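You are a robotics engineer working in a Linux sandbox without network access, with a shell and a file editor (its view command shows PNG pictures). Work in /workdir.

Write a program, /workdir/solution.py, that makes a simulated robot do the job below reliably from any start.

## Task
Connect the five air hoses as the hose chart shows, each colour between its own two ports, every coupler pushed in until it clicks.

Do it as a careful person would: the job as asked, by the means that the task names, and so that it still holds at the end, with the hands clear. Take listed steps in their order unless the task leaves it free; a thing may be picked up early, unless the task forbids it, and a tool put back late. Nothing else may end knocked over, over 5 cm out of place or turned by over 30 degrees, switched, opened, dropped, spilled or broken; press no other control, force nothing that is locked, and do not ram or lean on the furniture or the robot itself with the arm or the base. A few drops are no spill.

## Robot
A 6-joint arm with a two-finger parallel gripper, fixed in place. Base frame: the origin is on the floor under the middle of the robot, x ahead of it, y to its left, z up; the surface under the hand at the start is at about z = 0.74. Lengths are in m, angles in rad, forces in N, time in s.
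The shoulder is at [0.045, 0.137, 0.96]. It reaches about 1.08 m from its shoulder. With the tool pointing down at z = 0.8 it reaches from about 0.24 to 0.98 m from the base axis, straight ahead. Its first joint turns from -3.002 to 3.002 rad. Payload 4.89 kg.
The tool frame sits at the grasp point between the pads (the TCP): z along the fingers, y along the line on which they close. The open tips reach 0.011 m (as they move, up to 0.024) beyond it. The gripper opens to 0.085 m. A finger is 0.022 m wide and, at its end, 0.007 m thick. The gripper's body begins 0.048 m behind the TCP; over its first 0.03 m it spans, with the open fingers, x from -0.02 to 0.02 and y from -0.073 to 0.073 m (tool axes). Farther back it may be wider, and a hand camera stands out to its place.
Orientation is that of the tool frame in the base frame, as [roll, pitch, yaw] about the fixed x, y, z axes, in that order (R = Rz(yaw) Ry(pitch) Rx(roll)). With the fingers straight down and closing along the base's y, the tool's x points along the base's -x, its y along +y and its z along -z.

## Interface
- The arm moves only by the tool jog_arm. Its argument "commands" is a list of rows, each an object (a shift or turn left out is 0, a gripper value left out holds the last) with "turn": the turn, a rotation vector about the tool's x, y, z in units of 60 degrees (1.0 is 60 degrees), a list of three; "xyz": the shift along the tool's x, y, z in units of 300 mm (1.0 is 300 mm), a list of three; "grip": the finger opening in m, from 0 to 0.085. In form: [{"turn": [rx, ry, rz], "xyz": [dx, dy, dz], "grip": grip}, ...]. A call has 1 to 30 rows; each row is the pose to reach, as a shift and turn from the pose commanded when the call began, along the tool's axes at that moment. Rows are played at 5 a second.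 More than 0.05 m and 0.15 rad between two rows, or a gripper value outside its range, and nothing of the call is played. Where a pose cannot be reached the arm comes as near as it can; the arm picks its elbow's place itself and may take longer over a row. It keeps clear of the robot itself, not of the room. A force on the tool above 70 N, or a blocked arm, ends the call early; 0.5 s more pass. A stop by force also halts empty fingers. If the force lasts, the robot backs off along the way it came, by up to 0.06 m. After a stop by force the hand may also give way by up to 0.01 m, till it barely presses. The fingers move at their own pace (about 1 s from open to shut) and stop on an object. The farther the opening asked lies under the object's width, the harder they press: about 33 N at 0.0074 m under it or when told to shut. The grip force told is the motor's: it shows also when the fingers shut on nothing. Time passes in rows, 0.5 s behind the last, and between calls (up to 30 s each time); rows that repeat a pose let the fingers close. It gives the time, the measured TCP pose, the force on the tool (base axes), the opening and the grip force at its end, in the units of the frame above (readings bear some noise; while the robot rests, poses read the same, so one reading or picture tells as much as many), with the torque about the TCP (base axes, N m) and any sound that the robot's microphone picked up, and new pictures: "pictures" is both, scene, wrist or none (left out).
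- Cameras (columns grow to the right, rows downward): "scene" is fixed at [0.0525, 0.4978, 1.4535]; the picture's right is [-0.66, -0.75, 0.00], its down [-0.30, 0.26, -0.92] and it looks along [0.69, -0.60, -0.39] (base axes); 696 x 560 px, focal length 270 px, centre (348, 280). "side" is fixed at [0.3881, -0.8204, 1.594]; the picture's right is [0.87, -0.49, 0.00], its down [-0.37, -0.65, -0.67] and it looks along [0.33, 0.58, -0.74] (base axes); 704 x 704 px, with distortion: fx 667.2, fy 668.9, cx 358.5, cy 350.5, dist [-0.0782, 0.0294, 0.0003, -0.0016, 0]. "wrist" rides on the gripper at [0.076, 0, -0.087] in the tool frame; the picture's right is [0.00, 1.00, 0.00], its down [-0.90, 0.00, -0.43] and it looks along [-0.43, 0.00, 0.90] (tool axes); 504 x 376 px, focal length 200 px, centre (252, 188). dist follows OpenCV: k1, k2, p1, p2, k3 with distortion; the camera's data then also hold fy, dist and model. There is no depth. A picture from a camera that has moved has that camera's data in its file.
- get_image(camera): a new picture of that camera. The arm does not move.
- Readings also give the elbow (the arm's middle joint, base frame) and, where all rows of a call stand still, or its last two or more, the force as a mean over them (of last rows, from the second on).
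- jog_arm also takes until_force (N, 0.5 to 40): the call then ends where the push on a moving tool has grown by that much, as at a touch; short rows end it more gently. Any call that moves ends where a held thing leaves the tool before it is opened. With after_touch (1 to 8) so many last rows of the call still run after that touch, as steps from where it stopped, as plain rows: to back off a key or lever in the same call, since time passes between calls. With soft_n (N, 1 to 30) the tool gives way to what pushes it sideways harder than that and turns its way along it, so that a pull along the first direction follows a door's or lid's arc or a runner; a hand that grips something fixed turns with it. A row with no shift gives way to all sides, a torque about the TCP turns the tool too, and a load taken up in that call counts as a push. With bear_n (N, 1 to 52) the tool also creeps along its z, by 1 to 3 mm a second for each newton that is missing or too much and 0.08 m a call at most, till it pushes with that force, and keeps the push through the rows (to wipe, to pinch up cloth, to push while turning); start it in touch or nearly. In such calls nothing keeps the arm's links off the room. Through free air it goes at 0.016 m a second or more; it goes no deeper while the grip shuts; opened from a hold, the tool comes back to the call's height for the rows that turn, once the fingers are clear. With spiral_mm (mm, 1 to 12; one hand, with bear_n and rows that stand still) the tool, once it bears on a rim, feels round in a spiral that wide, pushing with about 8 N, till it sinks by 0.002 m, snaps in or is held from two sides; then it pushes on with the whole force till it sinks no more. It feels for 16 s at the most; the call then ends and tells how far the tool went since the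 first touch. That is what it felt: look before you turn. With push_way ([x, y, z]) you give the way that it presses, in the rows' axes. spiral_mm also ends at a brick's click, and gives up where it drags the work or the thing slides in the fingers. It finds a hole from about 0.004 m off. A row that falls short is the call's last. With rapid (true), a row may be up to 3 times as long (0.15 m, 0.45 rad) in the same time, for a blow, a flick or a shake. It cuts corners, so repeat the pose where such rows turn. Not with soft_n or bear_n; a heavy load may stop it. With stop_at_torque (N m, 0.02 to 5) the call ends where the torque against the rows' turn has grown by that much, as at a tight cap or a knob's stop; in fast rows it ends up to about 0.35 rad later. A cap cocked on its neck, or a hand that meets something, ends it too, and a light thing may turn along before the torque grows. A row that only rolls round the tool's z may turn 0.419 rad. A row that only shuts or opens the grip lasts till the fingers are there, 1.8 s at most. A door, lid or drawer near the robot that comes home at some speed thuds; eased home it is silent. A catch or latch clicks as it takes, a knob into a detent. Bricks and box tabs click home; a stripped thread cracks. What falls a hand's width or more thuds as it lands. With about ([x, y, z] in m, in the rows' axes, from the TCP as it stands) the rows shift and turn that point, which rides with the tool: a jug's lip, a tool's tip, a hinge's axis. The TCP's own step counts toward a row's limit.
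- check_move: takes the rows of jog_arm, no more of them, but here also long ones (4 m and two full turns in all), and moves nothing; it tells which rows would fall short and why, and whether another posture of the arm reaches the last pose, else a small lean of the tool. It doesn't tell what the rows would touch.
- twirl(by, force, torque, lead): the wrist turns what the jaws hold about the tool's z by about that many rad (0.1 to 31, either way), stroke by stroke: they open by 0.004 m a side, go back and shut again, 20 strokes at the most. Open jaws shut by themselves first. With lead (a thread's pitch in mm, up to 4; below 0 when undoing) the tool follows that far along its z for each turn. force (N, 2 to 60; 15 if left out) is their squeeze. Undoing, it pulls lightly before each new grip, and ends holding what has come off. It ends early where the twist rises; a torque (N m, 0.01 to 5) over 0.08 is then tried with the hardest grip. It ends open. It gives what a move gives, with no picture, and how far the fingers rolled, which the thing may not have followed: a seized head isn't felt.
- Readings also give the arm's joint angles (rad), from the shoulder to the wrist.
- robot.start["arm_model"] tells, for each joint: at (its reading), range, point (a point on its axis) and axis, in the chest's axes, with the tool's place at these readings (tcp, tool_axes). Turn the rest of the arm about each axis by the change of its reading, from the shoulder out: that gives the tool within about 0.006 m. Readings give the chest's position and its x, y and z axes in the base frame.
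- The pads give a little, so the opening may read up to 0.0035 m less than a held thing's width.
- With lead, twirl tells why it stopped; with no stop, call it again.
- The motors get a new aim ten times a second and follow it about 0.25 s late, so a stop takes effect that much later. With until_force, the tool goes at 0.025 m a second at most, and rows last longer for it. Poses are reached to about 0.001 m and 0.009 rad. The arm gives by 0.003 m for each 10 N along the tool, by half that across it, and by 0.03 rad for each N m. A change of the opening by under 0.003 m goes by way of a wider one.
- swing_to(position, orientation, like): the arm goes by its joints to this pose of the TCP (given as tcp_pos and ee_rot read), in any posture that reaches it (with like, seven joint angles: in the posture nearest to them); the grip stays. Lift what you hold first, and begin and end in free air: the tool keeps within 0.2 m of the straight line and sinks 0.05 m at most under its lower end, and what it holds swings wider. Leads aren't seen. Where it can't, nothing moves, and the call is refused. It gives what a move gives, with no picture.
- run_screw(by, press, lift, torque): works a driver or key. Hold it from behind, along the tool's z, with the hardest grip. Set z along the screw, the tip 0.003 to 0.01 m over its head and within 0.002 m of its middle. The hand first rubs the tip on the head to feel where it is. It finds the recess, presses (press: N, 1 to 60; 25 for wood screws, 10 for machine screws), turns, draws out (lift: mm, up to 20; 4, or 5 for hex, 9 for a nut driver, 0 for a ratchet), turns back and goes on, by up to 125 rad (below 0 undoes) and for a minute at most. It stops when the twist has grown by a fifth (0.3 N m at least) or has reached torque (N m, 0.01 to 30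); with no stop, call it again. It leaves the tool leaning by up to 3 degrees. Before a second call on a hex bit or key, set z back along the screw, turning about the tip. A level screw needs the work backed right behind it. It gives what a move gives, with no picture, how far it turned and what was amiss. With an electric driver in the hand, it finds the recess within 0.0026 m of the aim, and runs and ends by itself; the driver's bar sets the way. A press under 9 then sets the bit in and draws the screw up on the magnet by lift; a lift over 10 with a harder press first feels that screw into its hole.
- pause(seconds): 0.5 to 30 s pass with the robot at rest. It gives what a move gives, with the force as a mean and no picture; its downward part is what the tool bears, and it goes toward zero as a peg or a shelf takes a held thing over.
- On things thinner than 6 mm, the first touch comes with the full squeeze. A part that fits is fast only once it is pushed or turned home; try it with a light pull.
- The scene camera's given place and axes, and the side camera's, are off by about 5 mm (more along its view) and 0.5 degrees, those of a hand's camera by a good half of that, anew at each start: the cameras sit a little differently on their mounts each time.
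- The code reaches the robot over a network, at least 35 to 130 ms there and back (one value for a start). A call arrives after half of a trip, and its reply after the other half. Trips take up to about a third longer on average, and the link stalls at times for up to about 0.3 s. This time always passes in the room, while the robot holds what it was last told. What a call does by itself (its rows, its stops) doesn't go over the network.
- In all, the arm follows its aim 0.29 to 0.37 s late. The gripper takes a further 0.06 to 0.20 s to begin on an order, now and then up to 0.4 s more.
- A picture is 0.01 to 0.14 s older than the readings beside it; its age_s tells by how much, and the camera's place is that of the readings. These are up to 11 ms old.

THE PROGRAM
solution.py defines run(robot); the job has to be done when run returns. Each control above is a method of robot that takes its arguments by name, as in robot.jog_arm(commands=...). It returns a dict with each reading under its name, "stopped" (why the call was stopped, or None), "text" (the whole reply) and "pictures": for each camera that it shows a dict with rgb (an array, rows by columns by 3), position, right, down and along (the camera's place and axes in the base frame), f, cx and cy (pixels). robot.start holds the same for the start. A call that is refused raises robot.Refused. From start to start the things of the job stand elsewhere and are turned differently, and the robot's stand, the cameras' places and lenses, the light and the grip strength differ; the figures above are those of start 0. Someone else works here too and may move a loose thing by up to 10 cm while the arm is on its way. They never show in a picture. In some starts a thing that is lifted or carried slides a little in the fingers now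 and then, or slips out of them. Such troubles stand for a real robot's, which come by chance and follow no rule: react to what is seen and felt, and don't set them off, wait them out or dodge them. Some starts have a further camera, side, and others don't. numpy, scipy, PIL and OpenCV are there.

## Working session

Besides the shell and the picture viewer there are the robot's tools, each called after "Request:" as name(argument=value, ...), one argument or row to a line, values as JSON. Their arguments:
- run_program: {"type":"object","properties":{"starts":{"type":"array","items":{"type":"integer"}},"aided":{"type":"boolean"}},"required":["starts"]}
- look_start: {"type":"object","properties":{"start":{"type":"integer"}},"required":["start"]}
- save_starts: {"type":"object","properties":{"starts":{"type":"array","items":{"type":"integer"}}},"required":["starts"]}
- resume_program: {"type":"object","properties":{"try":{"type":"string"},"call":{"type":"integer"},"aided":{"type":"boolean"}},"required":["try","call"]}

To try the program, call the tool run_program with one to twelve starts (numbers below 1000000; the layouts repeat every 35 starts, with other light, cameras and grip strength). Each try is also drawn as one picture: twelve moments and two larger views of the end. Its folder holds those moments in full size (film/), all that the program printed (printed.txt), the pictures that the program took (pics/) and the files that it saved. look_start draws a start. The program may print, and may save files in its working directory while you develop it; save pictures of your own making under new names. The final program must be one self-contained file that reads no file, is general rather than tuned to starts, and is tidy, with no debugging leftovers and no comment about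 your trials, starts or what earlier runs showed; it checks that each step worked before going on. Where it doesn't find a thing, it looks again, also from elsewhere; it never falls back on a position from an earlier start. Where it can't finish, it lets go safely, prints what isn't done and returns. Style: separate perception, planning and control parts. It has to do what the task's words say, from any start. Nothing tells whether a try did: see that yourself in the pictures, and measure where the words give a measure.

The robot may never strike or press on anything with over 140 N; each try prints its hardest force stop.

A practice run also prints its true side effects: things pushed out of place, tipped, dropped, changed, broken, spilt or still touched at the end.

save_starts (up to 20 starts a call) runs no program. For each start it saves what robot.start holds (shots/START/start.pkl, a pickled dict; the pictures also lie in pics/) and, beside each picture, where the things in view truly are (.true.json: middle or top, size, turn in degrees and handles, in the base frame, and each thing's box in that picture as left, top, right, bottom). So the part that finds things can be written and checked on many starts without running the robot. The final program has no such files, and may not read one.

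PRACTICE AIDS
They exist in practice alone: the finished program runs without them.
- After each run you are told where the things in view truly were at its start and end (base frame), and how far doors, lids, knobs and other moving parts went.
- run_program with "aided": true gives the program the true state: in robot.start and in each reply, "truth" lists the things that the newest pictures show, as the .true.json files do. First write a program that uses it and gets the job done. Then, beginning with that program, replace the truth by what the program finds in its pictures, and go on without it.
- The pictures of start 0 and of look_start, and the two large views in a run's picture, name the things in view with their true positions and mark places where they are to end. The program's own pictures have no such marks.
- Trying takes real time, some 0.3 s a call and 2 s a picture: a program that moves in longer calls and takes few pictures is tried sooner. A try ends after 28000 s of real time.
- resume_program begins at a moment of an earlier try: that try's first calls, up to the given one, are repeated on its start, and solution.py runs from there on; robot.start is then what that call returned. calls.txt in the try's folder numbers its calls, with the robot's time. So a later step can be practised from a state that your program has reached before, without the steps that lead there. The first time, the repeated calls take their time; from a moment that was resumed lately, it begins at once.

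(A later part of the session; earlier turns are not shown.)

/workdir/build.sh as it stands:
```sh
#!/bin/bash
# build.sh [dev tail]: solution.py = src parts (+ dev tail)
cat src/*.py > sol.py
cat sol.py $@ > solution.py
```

```bash
cd /workdir && cat src/55_plan.py; cat dev_log.py dev_run.py dev_e5.py
```

```text
Grasp = namedtuple("Grasp", "cost coupler pose opening way_in")
Lay = namedtuple("Lay", "cost port out spot")
Tow = namedtuple("Tow", "cost colour point radius pose path")
Gaps = namedtuple("Gaps", "solid wall hose")

TRAVEL_OPENING, HOLD_OPENING, RELEASE_OPENING = 0.028, 0.015, 0.024
SLANTS = np.radians([50, 60, 40, 32])

# In the rig's frame: the line in front of the row from which ports are approached, the lane behind
# the row, and for hoses fetched from there, where the leading end is put and which way it points.
FRONT, LANE, ROW_END = 0.105, 0.11, -0.2
LAY_LINES = (FRONT, 0.135, 0.165)
PARKING = {"yellow": ((-0.2, -0.09), (0, -1)), "red": ((-0.24, 0.06), (-1, 0)), "black": ((-0.23, 0.135), (-1, 0))}

# Eye and target in the rig's frame, and the hand's heading.
CALIBRATION_VIEWS = (((0.11, -0.04, 0.22), (0.11, 0, 0.056), 0.0), ((0.25, 0, 0.22), (0.33, 0, 0.056), -1.5),
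                     ((0.36, -0.13, 0.16), (0.36, 0, 0.056), 0.0), ((0.53, -0.03, 0.22), (0.53, 0, 0.056), 0.0),
                     ((0.44, 0, 0.22), (0.36, 0, 0.056), 1.3))
CHART_VIEWS = [((u, v, w), (0.125 + u / 2, 0.32, 0.13))
               for u, v, w in ((0.25, -0.1, 0.4), (0.1, -0.02, 0.36), (0.42, -0.02, 0.36), (0.25, 0.03, 0.33))]

by_cost = attrgetter("cost")


def grip_pose(coupler, side, slant, depth):
    """The tool pose that comes at the coupler from the side, at a slant, and leaves its nipple free.

    The pads' deepest corner passes the coupler's axis by depth. At a steep slant their
    other corner lies beside the nipple, and has to stay above the port's ring.
    """
    axis = coupler.axis
    z, x = np.cos(slant) * axis - np.sin(slant) * side, np.sin(slant) * axis + np.cos(slant) * side
    corner = behind_tip(coupler, (0.0125 if slant > 1 else 0.0095) + 0.022 * np.sin(slant)) - depth * side
    return Pose(corner - finger_reach(HOLD_OPENING) * z + 0.011 * x, np.array([x, np.cross(z, x), z]).T)


def usual_hold(colour):
    """A coupler's pose in the tool frame under the best grip."""
    coupler = Coupler(colour, np.zeros(3), -UP, 1.0)
    return in_tool(grip_pose(coupler, across(UP), SLANTS[0], 0.009), coupler)


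def upright_pose(held, tip, side, tilt=np.zeros(3)):
    """The tool pose that stands the held coupler at tip, with the hand to that side."""
    hand_side = across(held.axis, np.array([0.0, 0.0, -1.0]))
    frame = np.array([held.axis, hand_side, np.cross(held.axis, hand_side)])
    R = turn(tilt) @ np.array([-UP, side, np.cross(-UP, side)]).T @ frame
    return Pose(tip - R @ held.tip, R)


def pinch_opening(radius):
    return round(2 * radius + 0.013, 3)


def pinch_pose(point, way, radius, pitch=0.0, roll=0.0):
    """The tool pose with the finger tips either side of a lying hose or coupler that runs that way."""
    R = np.array([way, np.cross(-UP, way), -UP]).T @ turn([0, pitch, 0]) @ turn([roll, 0, 0])
    opening = pinch_opening(radius)
    corner = np.array([-0.011 * np.sign(pitch), 0, finger_reach(opening)])
    sink = radius if radius == HOSE_RADIUS else 0.0005 + 0.008 * abs(pitch)
    return Pose(point - R @ corner + (abs(roll) * (opening / 2 + 0.0077) - sink) * UP, R)


def finger_tips(pose, opening):
    balls = hand_balls(opening)
    return pose.p + balls[balls[:, 3] == 0, :3] @ pose.R.T


class Planner:
    """Finds poses and ways for the hand that keep clear of the scene."""

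    def __init__(self, kinematics, camera_in_tool, scene):
        self.kinematics, self.camera_in_tool, self.scene = kinematics, camera_in_tool, scene

    # ---- Free ways -------------------------------------------------------------------

    def room(self, poses, opening, hoses, held=None):
        """For each pose, the gaps to anything solid (-1 out of reach), to standing and to lying hoses."""
        balls = hand_balls(opening)
        if held is not None:
            balls = np.r_[balls, np.c_[behind_tip(held, [0.003, 0.008, 0.018, 0.03]), [0.003, 0.003, 0.008, 0.008]]]
        joints = [self.kinematics.joints(pose) for pose in poses]
        gaps = np.full((3, len(poses)), -1.0)
        able = [i for i, found in enumerate(joints) if found is not None]
        if able:
            elbow, end, bend, centre = np.array([joints[i] for i in able]).transpose(1, 0, 2)
            links = np.stack([centre, bend, (bend + end) / 2, end, 0.75 * end + 0.25 * elbow], axis=1)
            points = np.concatenate([[poses[i].p + balls[:, :3] @ poses[i].R.T for i in able], links], axis=1)
            distances = np.array([np.minimum(self.scene.distance(points), points[..., 2] - self.scene.rig.table + 0.002),
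                                  self.scene.wall_distance(points), hoses.query(points, distance_upper_bound=0.08)[0]])
            gaps[:, able] = (distances - np.r_[balls[:, 3], [0.055] * links.shape[1]]).min(axis=2)
        return Gaps(*gaps)

    def route(self, start, goal, opening, held=None, allowed=None):
        """The waypoints of the best way from start to goal, or None."""
        (along, back, _), hoses = self.scene.rig.axes.T, self.scene.hoses(held and held.colour)
        end_gaps = np.clip(self.room([start, goal], opening, hoses, held)[:2], [[-0.003], [-0.2]], 0.02)

        def exits(pose):
            steps = [0.05 * UP, 0.12 * UP, 0.2 * UP, 0.3 * UP, -0.08 * pose.R[:, 2], -0.16 * pose.R[:, 2],
                     0.04 * UP - 0.06 * back, 0.12 * UP - 0.12 * back, 0.28 * UP - 0.12 * back,
                     0.06 * UP - 0.1 * along, 0.06 * UP + 0.1 * along, 0.25 * UP - 0.12 * along]
            return [pose] + [moved(pose, step) for step in steps]

        @lru_cache(None)
        def leg(i, j):
            if i == j:
                return 0.0
            poses = self.kinematics.between(stops[i], stops[j], 0.012)
            gaps = self.room(poses, opening, hoses, held)
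            away = np.linalg.norm([pose.p for pose in poses] - np.array([start.p, goal.p])[:, None], axis=2)
            margins = np.minimum(0.02, (end_gaps[..., None] - 0.002 + [[[0.12]], [[0.3]]] * away).min(axis=1))
            blocked = np.any(gaps[:2] < margins, axis=0) & ((away[0] > 0.05) | self.kinematics.reaches(start))
            if blocked.any() or (allowed and not all(map(allowed, poses))):
                return np.inf
            return length(i, j) + 3 * np.clip(0.015 - gaps.hose, 0, 0.04).sum()

        def length(i, j):
            return np.linalg.norm(stops[i].p - stops[j].p)

        stops = exits(start) + exits(goal)
        last = len(stops) // 2
        best_cost, best = np.inf, None
        for least, i, j in sorted((length(0, i) + length(i, j) + length(j, last), i, j)
                                  for i in range(last) for j in range(last, len(stops))):
            if least > best_cost - 0.02:
                break
            cost = leg(0, i) + leg(j, last)
            if cost + length(i, j) < best_cost and cost + leg(i, j) < best_cost:
                best_cost, best = cost + leg(i, j), [stops[k] for k in (i, j) if k not in (0, last)] + [goal]
        return best

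    # ---- Places to look from ---------------------------------------------------------

    def first_clear(self, poses):
        gaps = np.min(self.room(poses, TRAVEL_OPENING, self.scene.hoses()), axis=0)
        return next((pose for pose, gap in zip(poses, gaps) if gap > 0.02), None)

    def view_pose(self, eye, target):
        """A clear pose that looks at the target from eye, or from as near to it as it can; or None."""
        inward = unit((self.kinematics.shoulder - eye) * [1, 1, 0])
        return self.first_clear([aim_camera(self.camera_in_tool, eye + pull * inward, target)
                                 for pull in sorted(np.arange(-0.2, 0.4, 0.02), key=abs)])

    def survey_views(self, shift):
        """Poses high over the table that between them show all of it."""
        rig, columns = self.scene.rig, shift + np.array([-0.06, 0.28, 0.62])
        return [self.view_pose(rig.to_base((u, v, 0.43)), rig.to_base((u, aim, 0)))
                for v, aim, order in ((-0.2, -0.06, -1), (0.14, 0.04, 1)) for u in columns[::order]]

    def views_round(self, target, distance, count, twist):
        """Clear poses that see the target from well-spread sides."""
        ways = [UP] + [turn(UP * (around + twist)) @ [np.sin(lean), 0, np.cos(lean)]
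                       for lean in (0.35, 0.62) for around in np.arange(12) * np.pi / 6]
        options = [(way, reach, heading) for way in ways for reach in (distance, distance + 0.08, distance + 0.16)
                   if self.scene.rig.first_hit(target + reach * way, -way[None])[0] > reach - 0.012
                   for heading in (0.0, -1.2, 1.2)]
        poses = [aim_camera(self.camera_in_tool, target + reach * way, target, heading)
                 for way, reach, heading in options]
        gaps = np.min(self.room(poses, TRAVEL_OPENING, self.scene.hoses()), axis=0)
        options = [(way, 2.5 * reach + 0.1 * abs(heading), pose)
                   for (way, reach, heading), pose, gap in zip(options, poses, gaps) if gap > 0.02]
        chosen = []
        while options and len(chosen) < count:
            others = np.array([way for way, _, _ in chosen] or [UP])
            chosen.append(max(options, key=lambda e: np.linalg.norm(others - e[0], axis=1).min() - e[1]))
        chosen.sort(key=lambda e: np.arctan2(e[0][1], -e[0][0]))
        return [pose for _, _, pose in chosen]

    def port_views(self):
        """Low poses in front of the row that show the couplers in the ports from the side."""
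        rig = self.scene.rig
        offsets = [turn(UP * around) @ [0, -np.cos(rise), np.sin(rise)] * reach for rise, reach, around
                   in product((0.35, 0.55, 0.75, 1.0), (0.22, 0.28, 0.35), (0, 0.45, -0.45, 0.8, -0.8))]
        return [self.first_clear([aim_camera(self.camera_in_tool, rig.to_base(target + offset), rig.to_base(target))
                                  for offset in offsets])
                for target in np.array([(u, 0, 0.075) for u in (0.04, 0.22, 0.39, 0.57)])]

    # ---- Gripping a coupler ----------------------------------------------------------

    def grasps(self, coupler):
        """The ways to grip a coupler so that it can be plugged, the best first."""
        hoses, rated = self.scene.hoses(coupler.colour), []
        for grasp in sorted(self._grips_over_table(coupler), key=by_cost):
            if rated and grasp.cost > min(other.cost for other in rated) + 0.15:
                break
            way_in = [moved(grasp.pose, step * grasp.way_in) for step in (0, 0.006, 0.015, 0.028, 0.045)]
            gaps = self.room(way_in, grasp.opening, hoses)
            if gaps.solid.min() < 0.0015 or gaps.wall.min() < -0.022:
                continue
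            shut, tips = self.room(way_in[:3], HOLD_OPENING, hoses), finger_tips(grasp.pose, grasp.opening)
            if shut.solid.min() > 0.001:
                pinch = min(hoses.query(tips)[0].min(), shut.hose[0] if shut.hose[0] > 0 else 1)
                cost = (grasp.cost + 60 * max(0.008 - self.scene.distance(tips).min(), 0)
                        + 15 * max(0.01 - gaps.wall.min(), 0)
                        + 500 * max(0.004 - pinch, 0) + 4 * np.clip(0.008 - gaps.hose, 0, 0.04).sum())
                rated.append(grasp._replace(cost=cost))
        return sorted(rated, key=by_cost)

    def _grips_over_table(self, coupler):
        rolls = np.radians(np.r_[-180:-20:10, -20:20:4, 20:180:10])
        for roll, slant, opening in product(rolls, SLANTS, (TRAVEL_OPENING, 0.022)):
            side = turn(coupler.axis * roll) @ across(coupler.axis)
            pose, balls = grip_pose(coupler, side, slant, 0.0), hand_balls(opening)
            spare = (pose.p[2] + balls[:, :3] @ pose.R[2] - balls[:, 3]).min() - self.scene.rig.table - 0.0012
            depth = min(0.009, spare / max(side[2], 0.01))
            if depth >= 0.0035 and pose.R[2, 2] < -0.3:
                cost = (0.5 * abs(slant - SLANTS[0]) + 0.3 * abs(pose.R[2, 1]) + 40 * (TRAVEL_OPENING - opening)
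                        + 200 * max(0.006 - depth, 0) + 20 * (0.009 - depth))
                for way_in in (across(pose.R[:, 1]), -pose.R[:, 2]):
                    yield Grasp(cost, coupler, moved(pose, -depth * side), opening, way_in)

    # ---- Towing a lying hose ---------------------------------------------------------

    def pinches(self, colour, line, costs):
        """The ways to pinch a hose by its leading coupler or further back, the best first, with their indices.

        A coupler is pinched by its upper half, so that the fingers stay above hoses beside it.
        """
        scene, hoses, options = self.scene, self.scene.hoses(colour), []
        coupler = end_coupler(colour, line, scene.rig.table)
        places = [(index, line[index], unit(line[index - 3] - line[index + 3]), HOSE_RADIUS)
                  for index in range(12, len(line) - 12, 2)]
        if begins_with_coupler(line, scene.clouds[colour]):
            places.append((4, behind_tip(coupler, GRIP_AT), coupler.axis, BODY_RADIUS))
        for index, point, way, radius in places:
            tips = finger_tips(pinch_pose(point, way, radius), pinch_opening(radius))
            crowding = 0.009 - min(hoses.query(tips)[0].min(), hoses.query(line[index - 2:index + 3])[0].min() - 0.002)
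            if crowding < 0.005 and costs[index] < np.inf:
                cost = (costs[index] + 120 * max(crowding, 0) + 50 * max(0.012 - scene.distance(tips).min(), 0)
                        + scene.times_tried(colour, point))
                options += [(cost + 0.5 * abs(pitch) + 4 * abs(roll) + 0.02 * (sign < 0), index, point, sign * way,
                             radius, pitch, roll)
                            for sign, pitch, roll in product((1, -1), (0, 0.25, -0.25, 0.5, -0.5), (0, 0.08, -0.08))]
        for cost, index, point, way, radius, pitch, roll in sorted(options, key=lambda option: option[0]):
            yield index, Tow(cost, colour, point, radius, pinch_pose(point, way, radius, pitch, roll), None)

    def tow(self, colour, line, costs, path_of):
        """The best pinch on the line whose path (by index and pose) is clear, or None."""
        hoses = self.scene.hoses(colour)
        for index, tow in self.pinches(colour, line, costs):
            pose = tow.pose
            if np.min(self.room([pose, moved(pose, 0.05 * UP)], pinch_opening(tow.radius), hoses)[:2]) > 0.0015:
                path = path_of(index, pose)
                if np.min(self.room(self.kinematics.along([pose] + path), HOLD_OPENING, hoses)[:2]) > 0.002:
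                    return tow._replace(path=path)
        return None

    def lead(self, colour, line, stops):
        """A tow that leads the end at which the line begins through stops: places and ways in the rig's frame."""
        rig, stubs, unseen = self.scene.rig, LINE_STEP * np.arange(len(line)), max(shortfall(colour, line) - 0.02, 0)

        def path_of(index, pose):
            lift, heading = (0.025 + 0.75 * stubs[index]) * UP, unit(line[0] - line[max(index, 7)])
            path = [moved(pose, lift)]
            for place, way in stops:
                way = rig.axes[:, :2] @ way
                swing = turn(UP * np.arctan2(np.cross(heading, way)[2], heading @ way))
                end = rig.to_base((*place, HOSE_RADIUS)) - unseen * way
                path.append(Pose(end + swing @ (pose.p - line[0]) + lift, swing @ pose.R))
            return path + [moved(path[-1], 0.005 * UP - lift)]

        return self.tow(colour, line, np.where(stubs < 0.6 * stubs[-1], 8 * stubs, np.inf), path_of)

    def fetch(self, colour, line):
        """A tow along the lane behind the row and out past its end."""
        line = min(line, line[::-1], key=lambda way: self.scene.rig.to_rig(way[0])[0])
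        u = self.scene.rig.to_rig(line[0])[0]
        lane = [((place, LANE), (-1, 0)) for place in (u - 0.06, ROW_END + 0.02) if ROW_END < place < u]
        return self.lead(colour, line, lane + [PARKING.get(colour, PARKING["black"])])

    def loosen(self, colour, line):
        """A short tow, by whatever part can be pinched, to the side that has more room."""
        hoses, back = self.scene.hoses(colour), self.scene.rig.back

        def room_at(way, point):
            return min(hoses.query(point + way)[0], self.scene.distance((point + way)[None])[0] - 0.02)

        def path_of(index, pose):
            way = max((step * back for step in (0.04, -0.04, 0.07)), key=lambda way: room_at(way, line[index]))
            return [moved(pose, step) for step in (0.03 * UP, 0.03 * UP + way, 0.005 * UP + way)]

        along = self.scene.rig.to_rig(line)[:, 0]
        return self.tow(colour, line, 3 * (along - along.min()), path_of)

    def spread(self, colour, line):
        """A tow that brings one end to open table in front of the row."""
        rig, hoses, tows = self.scene.rig, self.scene.hoses(colour), []
        for way in (line, line[::-1]):
            if self.scene.is_far_in(way[0]):
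                continue
            u, sign = rig.to_rig(way[0])[0], np.sign((way[0] - way[-1]) @ rig.along)
            places = [(np.clip(u + sign * on, -0.25, 0.8), v) for on in (0.04, 0.1) for v in (-0.14, -0.1, -0.18)]
            place = max(places, key=lambda place: min(hoses.query(rig.to_base((*place, 0)))[0], 0.05))
            tows.append(self.lead(colour, way, [(place, (sign, 0))]))
        return min(filter(None, tows), key=by_cost, default=None)

    # ---- Bringing a coupler to its port ----------------------------------------------

    def lay_at(self, colour, port, out):
        """The cost and place of laying a hose from a port along the front of the row, so far out."""
        rig, other = self.scene.rig, sum(self.scene.wiring[colour]) - port
        onward = rig.along * np.sign(other - port)
        spot = rig.to_base((PORTS[port, 0], -out, 0.003)) + 0.85 * HOSE_LENGTH[colour] * onward
        near = self.scene.hoses(colour).query([spot, spot - 0.025 * onward])[0].min()
        hemmed = self.scene.wall_distance(spot - 0.08 * onward + 0.15 * UP)
        under_arch = self.scene.wall_distance(self.scene.nut(other) + 0.1 * UP) < 0
        cost = (15 * max(0.035 - near, 0) + 3 * abs(out - LAY_LINES[int(other < port)]) + 6 * max(0.12 - hemmed, 0)
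                + 0.3 * under_arch + 0.25 * self.scene.times_tried(colour, spot))
        return Lay(cost, port, out, spot)

    def lay(self, coupler):
        """For a hose's first coupler: its port, chosen so that the hose trails toward the other."""
        first, last = self.scene.wiring[coupler.colour]
        heading = coupler.axis @ self.scene.rig.along
        ports = [port for port, sign in ((last, -1), (first, 1)) if sign * heading < 0.75]
        return min((self.lay_at(coupler.colour, port, out) for port in ports for out in LAY_LINES), key=by_cost)

    def above_port(self, held, port, height):
        """The pose with the held coupler upright so high over the port, the hand where it has most room."""
        rig, hoses = self.scene.rig, self.scene.hoses(held.colour)
        headings = np.radians([0, -10, 10, -20, 20])
        seats = [upright_pose(held, rig.ports[port] - SEATED_DEPTH * UP, turn(UP * heading) @ -rig.back)
                 for heading in headings]
        gaps = self.room(seats, RELEASE_OPENING, hoses).solid
        seat = seats[np.argmax(np.minimum(gaps, 0.003) - 0.004 * np.abs(headings))]
        return moved(seat, (SEATED_DEPTH + height) * UP)

    def from_best_side(self, held, port, path_of):
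        """The path (by the side the hand is on) that leads on to the port with the least out of reach."""
        scene, above, best = self.scene, self.above_port(held, port, 0.014), (np.inf, None)
        away = UP * np.sign(2 * port - sum(scene.wiring[held.colour]))
        for heading in (0, 0.3, 0.6, -0.3, 0.9, -0.6, 1.2, -0.9):
            path = path_of(turn(away * heading) @ -scene.rig.back)
            misses = sum(not self.kinematics.reaches(pose) for pose in path[:1] + self.kinematics.along(path + [above]))
            best = min(best, (misses, path), key=lambda option: option[0])
            if misses == 0:
                break
        return best[1]

    def before_port(self, held, port):
        """The pose from which the held coupler is brought in under the standing hoses."""
        tip = self.scene.rig.ports[port] + 0.025 * UP - FRONT * self.scene.rig.back
        return self.from_best_side(held, port, lambda side: [upright_pose(held, tip, side)])[0]

    def laying(self, held, lay, start):
        """Waypoints up from start till the hose hangs over its spot, and from there down to before the port."""
        rig, length = self.scene.rig, HOSE_LENGTH[held.colour]
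        last = rig.ports[lay.port] + 0.025 * UP - lay.out * rig.back
        onward = rig.along * np.sign((lay.spot - last) @ rig.along)
        first = lay.spot - 0.115 * onward + (length - 0.055) * UP
        u, v, _ = rig.to_rig(in_base(start, held).tip)
        places = [(u, v)]
        if self.scene.is_behind_row(start.p) or u < 0:
            places += [(min(u, ROW_END), v), (min(u, ROW_END), -lay.out)]
        tips = [rig.to_base((*place, length + 0.04)) for place in places] + [first + 0.09 * UP]
        tips += [last + (first - last) * [1 - np.sin(angle), 1 - np.sin(angle), np.cos(angle)]
                 for angle in np.linspace(0, np.pi / 2, 7)]
        leans = 0.7 * np.r_[np.ones(len(places) + 3), 0.9, 0.7, 0.4, 0.15, 0]
        path = self.from_best_side(held, lay.port, lambda side: [
            upright_pose(held, tip, side, lean * np.cross(UP, onward)) for tip, lean in zip(tips, leans)])
        return [list(filter(self.kinematics.reaches, part)) for part in (path[:-7], path[-7:])]

    def on_leash(self, held, start):
        """A test of poses: the held end stays near its hose's seated end, and in front of the row."""
        scene = self.scene
        anchor = scene.nut(scene.ends_in(held.colour)[0])

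        def stretch(pose):
            return np.linalg.norm(behind_tip(in_base(pose, held), NUT_END) - anchor)

        longest = max(0.88 * HOSE_LENGTH[held.colour], stretch(start) + 0.012)
        return lambda pose: stretch(pose) < longest and not scene.is_behind_row(in_base(pose, held).tip)




import pickle as _pk
class Spy:
    def __init__(s, robot):
        s.robot=robot; s.start=robot.start; s.Refused=robot.Refused; s.log=[]; s.last={k:v for k,v in robot.start.items() if k!='pictures'}; s.tag=''; s.n=0
    def __getattr__(s, name):
        def call(**kw):
            r=getattr(s.robot,name)(**kw); s.n+=1
            if 'tcp_pos' in r: s.last={k:v for k,v in r.items() if k!='pictures'}
            if r.get('pictures'):
                e=dict(s.last); e.update(pictures=r['pictures'],truth=r.get('truth'),tag=s.tag,call=s.n); s.log.append(e)
            return r
        return call
    def save(s):
        for e in s.log:
            for p in e['pictures'].values():
                if 'rgb' in p and p['rgb'].ndim==3: p['png']=cv2.imencode('.png',p['rgb'])[1]; p.pop('rgb')
        _pk.dump({'start':{k:v for k,v in s.start.items() if k!='pictures'},'log':s.log},open('log.pkl','wb'))

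np.set_printoptions(suppress=True)
import time as _t, traceback as _tb, sys as _sys
def _f(x):
    if isinstance(x,Coupler): return f'C({x.colour} {_f(_R(x.tip)*1e3,)} {np.round(_D(x.axis),2)} {x.score:.2f})'
    if isinstance(x,Grasp): return f'G({x.cost:.2f} w{x.opening} z{np.round(_D(x.pose.R[:,2]),2)} yz{x.pose.R[2,1]:.2f})'
    if isinstance(x,Lay): return f'L({x.cost:.2f} p{x.port} {_f(_R(x.spot)*1e3)})'
    if isinstance(x,Tow): return f'T({x.colour} {x.cost:.2f} r{x.radius} {_f(_R(x.point)*1e3)} z{x.pose.R[2,2]:.2f} to {_f(x.path[-1])})'
    if isinstance(x,Pose): return f'P({_f(_R(x.p)*1e3)})'
    if isinstance(x,View): return 'V'
    if isinstance(x,np.ndarray): return str(np.round(x,1 if np.abs(x).max(initial=0)>3 else 4)+0) if x.size<7 else f'arr{x.shape}'
    if isinstance(x,(list,tuple)): return '['+' '.join(map(_f,x[:4]))+(f' ..{len(x)}' if len(x)>4 else '')+']'
    if isinstance(x,float): return f'{x:.4f}'
    return str(x)[:90]
_J={}; _MAXSB=6; _MAXT=2000
def _R(p): return _J['job'].scene.rig.to_rig(p) if _J['job'].scene and np.linalg.norm(p)>0.2 else p
def _D(p): return p@_J['job'].scene.rig.axes if _J['job'].scene else p
def _log(*a): print(_J['spy'].n,f"{_J['spy'].last.get('t',0):.0f}",*a,file=_J['F'],flush=True)
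def _trace(owner,name,args=True,result=True,before=None,after=None):
    g=owner[name] if isinstance(owner,dict) else getattr(owner,name)
    def w(*a,**k):
        b=a if isinstance(owner,dict) else a[1:]
        if before: before(name,*b)
        t=_t.process_time()
        try: r=g(*a,**k)
        finally:
            if after: after(name,*b)
        dt=_t.process_time()-t
        if args or result: _log(name,_f(b) if args else '','->',_f(r) if result else '',f'{dt:.0f}s' if dt>2 else '')
        return r
    if isinstance(owner,dict): owner[name]=w
    else: setattr(owner,name,w)
def _tc(T,col):
    H=[t for t in T if t['name']==col+' hose']; out=[]
    for t in T:
        if t['name']==col+' coupler' and H:
            c=np.array(t['centre']); e=min(H[0]['corners'],key=lambda e:np.linalg.norm(c-e)); a=unit(c-e); out.append(Coupler(col,c+a*0.0195,a,1))
    return out
def _tag(name,*a): _J['spy'].tag=name
def _side(name,*a):
    s=_J['spy']; s.tag=name
    if 'side' in s.start['pictures']: s.get_image(camera='side')
def _state(name,*a):
    A=_J['job'].arm; _log('   ',name,_f(a),_f(A.pose),'F',np.round(_D(A.force),1),'open',A.opening,'clicks',A.clicks,(A.stopped or '')[:60])
_run=run
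def run(robot):
    spy=_J['spy']=Spy(robot); _J['F']=open('log.txt','w'); t0=_t.time()
    init=Job.__init__
    def new(self,r): _J['job']=self; init(self,r)
    Job.__init__=new
    G=globals()
    for n in ('survey','check_chart','pick','check_seats'): _trace(Job,n,False,False,_tag)
    _trace(Job,'inspect',before=_tag); _trace(Job,'free_couplers',False); _trace(Job,'check_hold',False,False,before=_tag)
    _trace(Job,'tow',False,False,before=lambda n,*a:(_tag(n),_log('TOW',_f(a))),after=_side)
    _trace(Job,'lay_down',False,False,before=lambda n,*a:_log('LAY',_f(a)),after=_side)
    _trace(Job,'plug',False,False,before=lambda n,*a:_log('PLUG',_J['job'].held.colour,a[0],_f(_J['job'].held)),after=_side)
    _trace(Job,'grip_in_port'); _trace(Arm,'is_held_down',False)
    for n in ('fit_held','match','hose_offset'): _trace(G,n,False)
    _trace(G,'seat_lift')
    sv=Job.survey
    def survey(self):
        v,L=sv(self); _log('lines',len(v),*[(c[:3],len(l)*5,*(_R(l[[0,-1]])[:,:2]*1e3).round().astype(int).tolist()) for c,l in L.items()]); return v,L
    Job.survey=survey
    for n in ('shift','set_grip','feel_in'): _trace(Arm,n,False,False,after=_state)
    _trace(Job,'carry',False,False,after=lambda n,*a:(_state(n),len(a)>2 and _side(n)))
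    gr=Planner.grasps
    def grasps(self,c):
        r=gr(self,c); _log('grasps',_f(c),_f(r[:1])); return r
    Planner.grasps=grasps
    ro=Planner.route
    def route(self,*a,**k):
        r=ro(self,*a,**k)
        if r is None or len(a)>3: _log('route',_f(a[:2]),_f(r))
        return r
    Planner.route=route
    fo=Arm.follow
    def follow(self,*a,**k):
        r=fo(self,*a,**k)
        if 'bear_n' in k or (self.stopped and k.get('until_force',12)==12): _log('FOLLOW','SPIRAL' if 'bear_n' in k else k,' | '.join(l for l in spy.last['text'].split('\n') if not l.startswith(('t:','tcp','ee_','joint','elbow','chest','wrist_t','grasp')))[:330])
        return r
    Arm.follow=follow
    rec=Job.recover; _J['sb']=0
    def recover(self):
        _log('SETBACK',_sys.exc_info()[1]); _side('setback'); rec(self); _J['sb']+=1
        if _J['sb']>=_MAXSB or spy.last['t']>_MAXT: raise KeyboardInterrupt
    Job.recover=recover
    if 'patch' in G: G['patch']()
    try: _run(spy)
    except KeyboardInterrupt: print('ABORT')
    except Exception: _log(_tb.format_exc()); print('CRASH')
    finally:
        _side('end'); _log('real',_t.time()-t0); sc=_J['job'].scene
        if sc: _pk.dump((sc.rig.origin,sc.rig.yaw,_J['job'].arm.mount.shift,_J['job'].arm.mount.twist),open('cal.pkl','wb')); _pk.dump((sc.chart.foot,sc.chart.yaw),open('chart.pkl','wb'))
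        spy.save()

def patch():
    def exp(job):
        job.set_up(); sc=job.scene; arm=job.arm; spy=_J['spy']; job.survey(); ch=sc.chart; ch0=None
        lines={c:centre_line(sc.clouds[c]) for c in COLOURS}
        col=[c for c in COLOURS if lines[c] is not None and sc.is_caught(lines[c])][0]; L=lines[col]
        y=(L-ch.foot)@ch.back
        if y[0]>y[-1]: L,y=L[::-1],y[::-1]
        i=np.argmax(y>0); X=L[i]-y[i]*ch.back; out=ch.right*np.sign((X-ch.foot)@ch.right); corner=ch.foot+0.21*out; corner[2]=sc.rig.table
        A=np.array([out,ch.back,UP]); d=(X-corner)@out
        P=lambda x,y,z:corner+np.array([x,y,z])@A
        def note(tag,wrist=False):
            spy.tag=tag; arm.rest(0.5); T=spy.get_image(camera='side')['truth']
            t=[t for t in T if 'chart' in t['name']]
            if wrist or not t: arm.look(); t=t or [t for t in spy.log[-1]['truth'] if 'chart' in t['name']]
            if not t: t=[t for t in spy.get_image(camera='scene')['truth'] if 'chart' in t['name']]
            tip=arm.pose.p+arm.pose.R[:,2]*finger_reach(arm.opening)
            if t:
                c=Chart(np.zeros(3),np.radians(t[0]['yaw'])); o=c.right*np.sign(c.right@out); cn=np.r_[t[0]['centre'][:2],sc.rig.table]-0.0968*c.back+0.21*o
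                rel=((tip-cn)@np.array([o,c.back,UP]).T*1e3).round(); cn=((cn-corner)@A.T*1e3).round()[:2]
            _log('X',tag,'tip',t and rel,'corner',t and cn,t and (t[0]['yaw'],t[0]['tilt']),'F',(arm.force@A.T).round(1),'op',arm.opening)
        _log('X',col,'d',round(d,4))
        _EXP(job,arm,ch,out,d,P,note,L,i,col)
        arm.set_grip(0.02); arm.shift(0.05*UP); job.check_chart(); note('end',True)
    Job.run=exp
```

```bash
cd /workdir && ./build.sh dev_log.py dev_run.py && python -c "import ast;ast.parse(open('solution.py').read())"; df -h /workdir | tail -1; du -sh runs
```

```text
/dev/vda        252G  6.6G   75G   9% /
4.7G	runs
```

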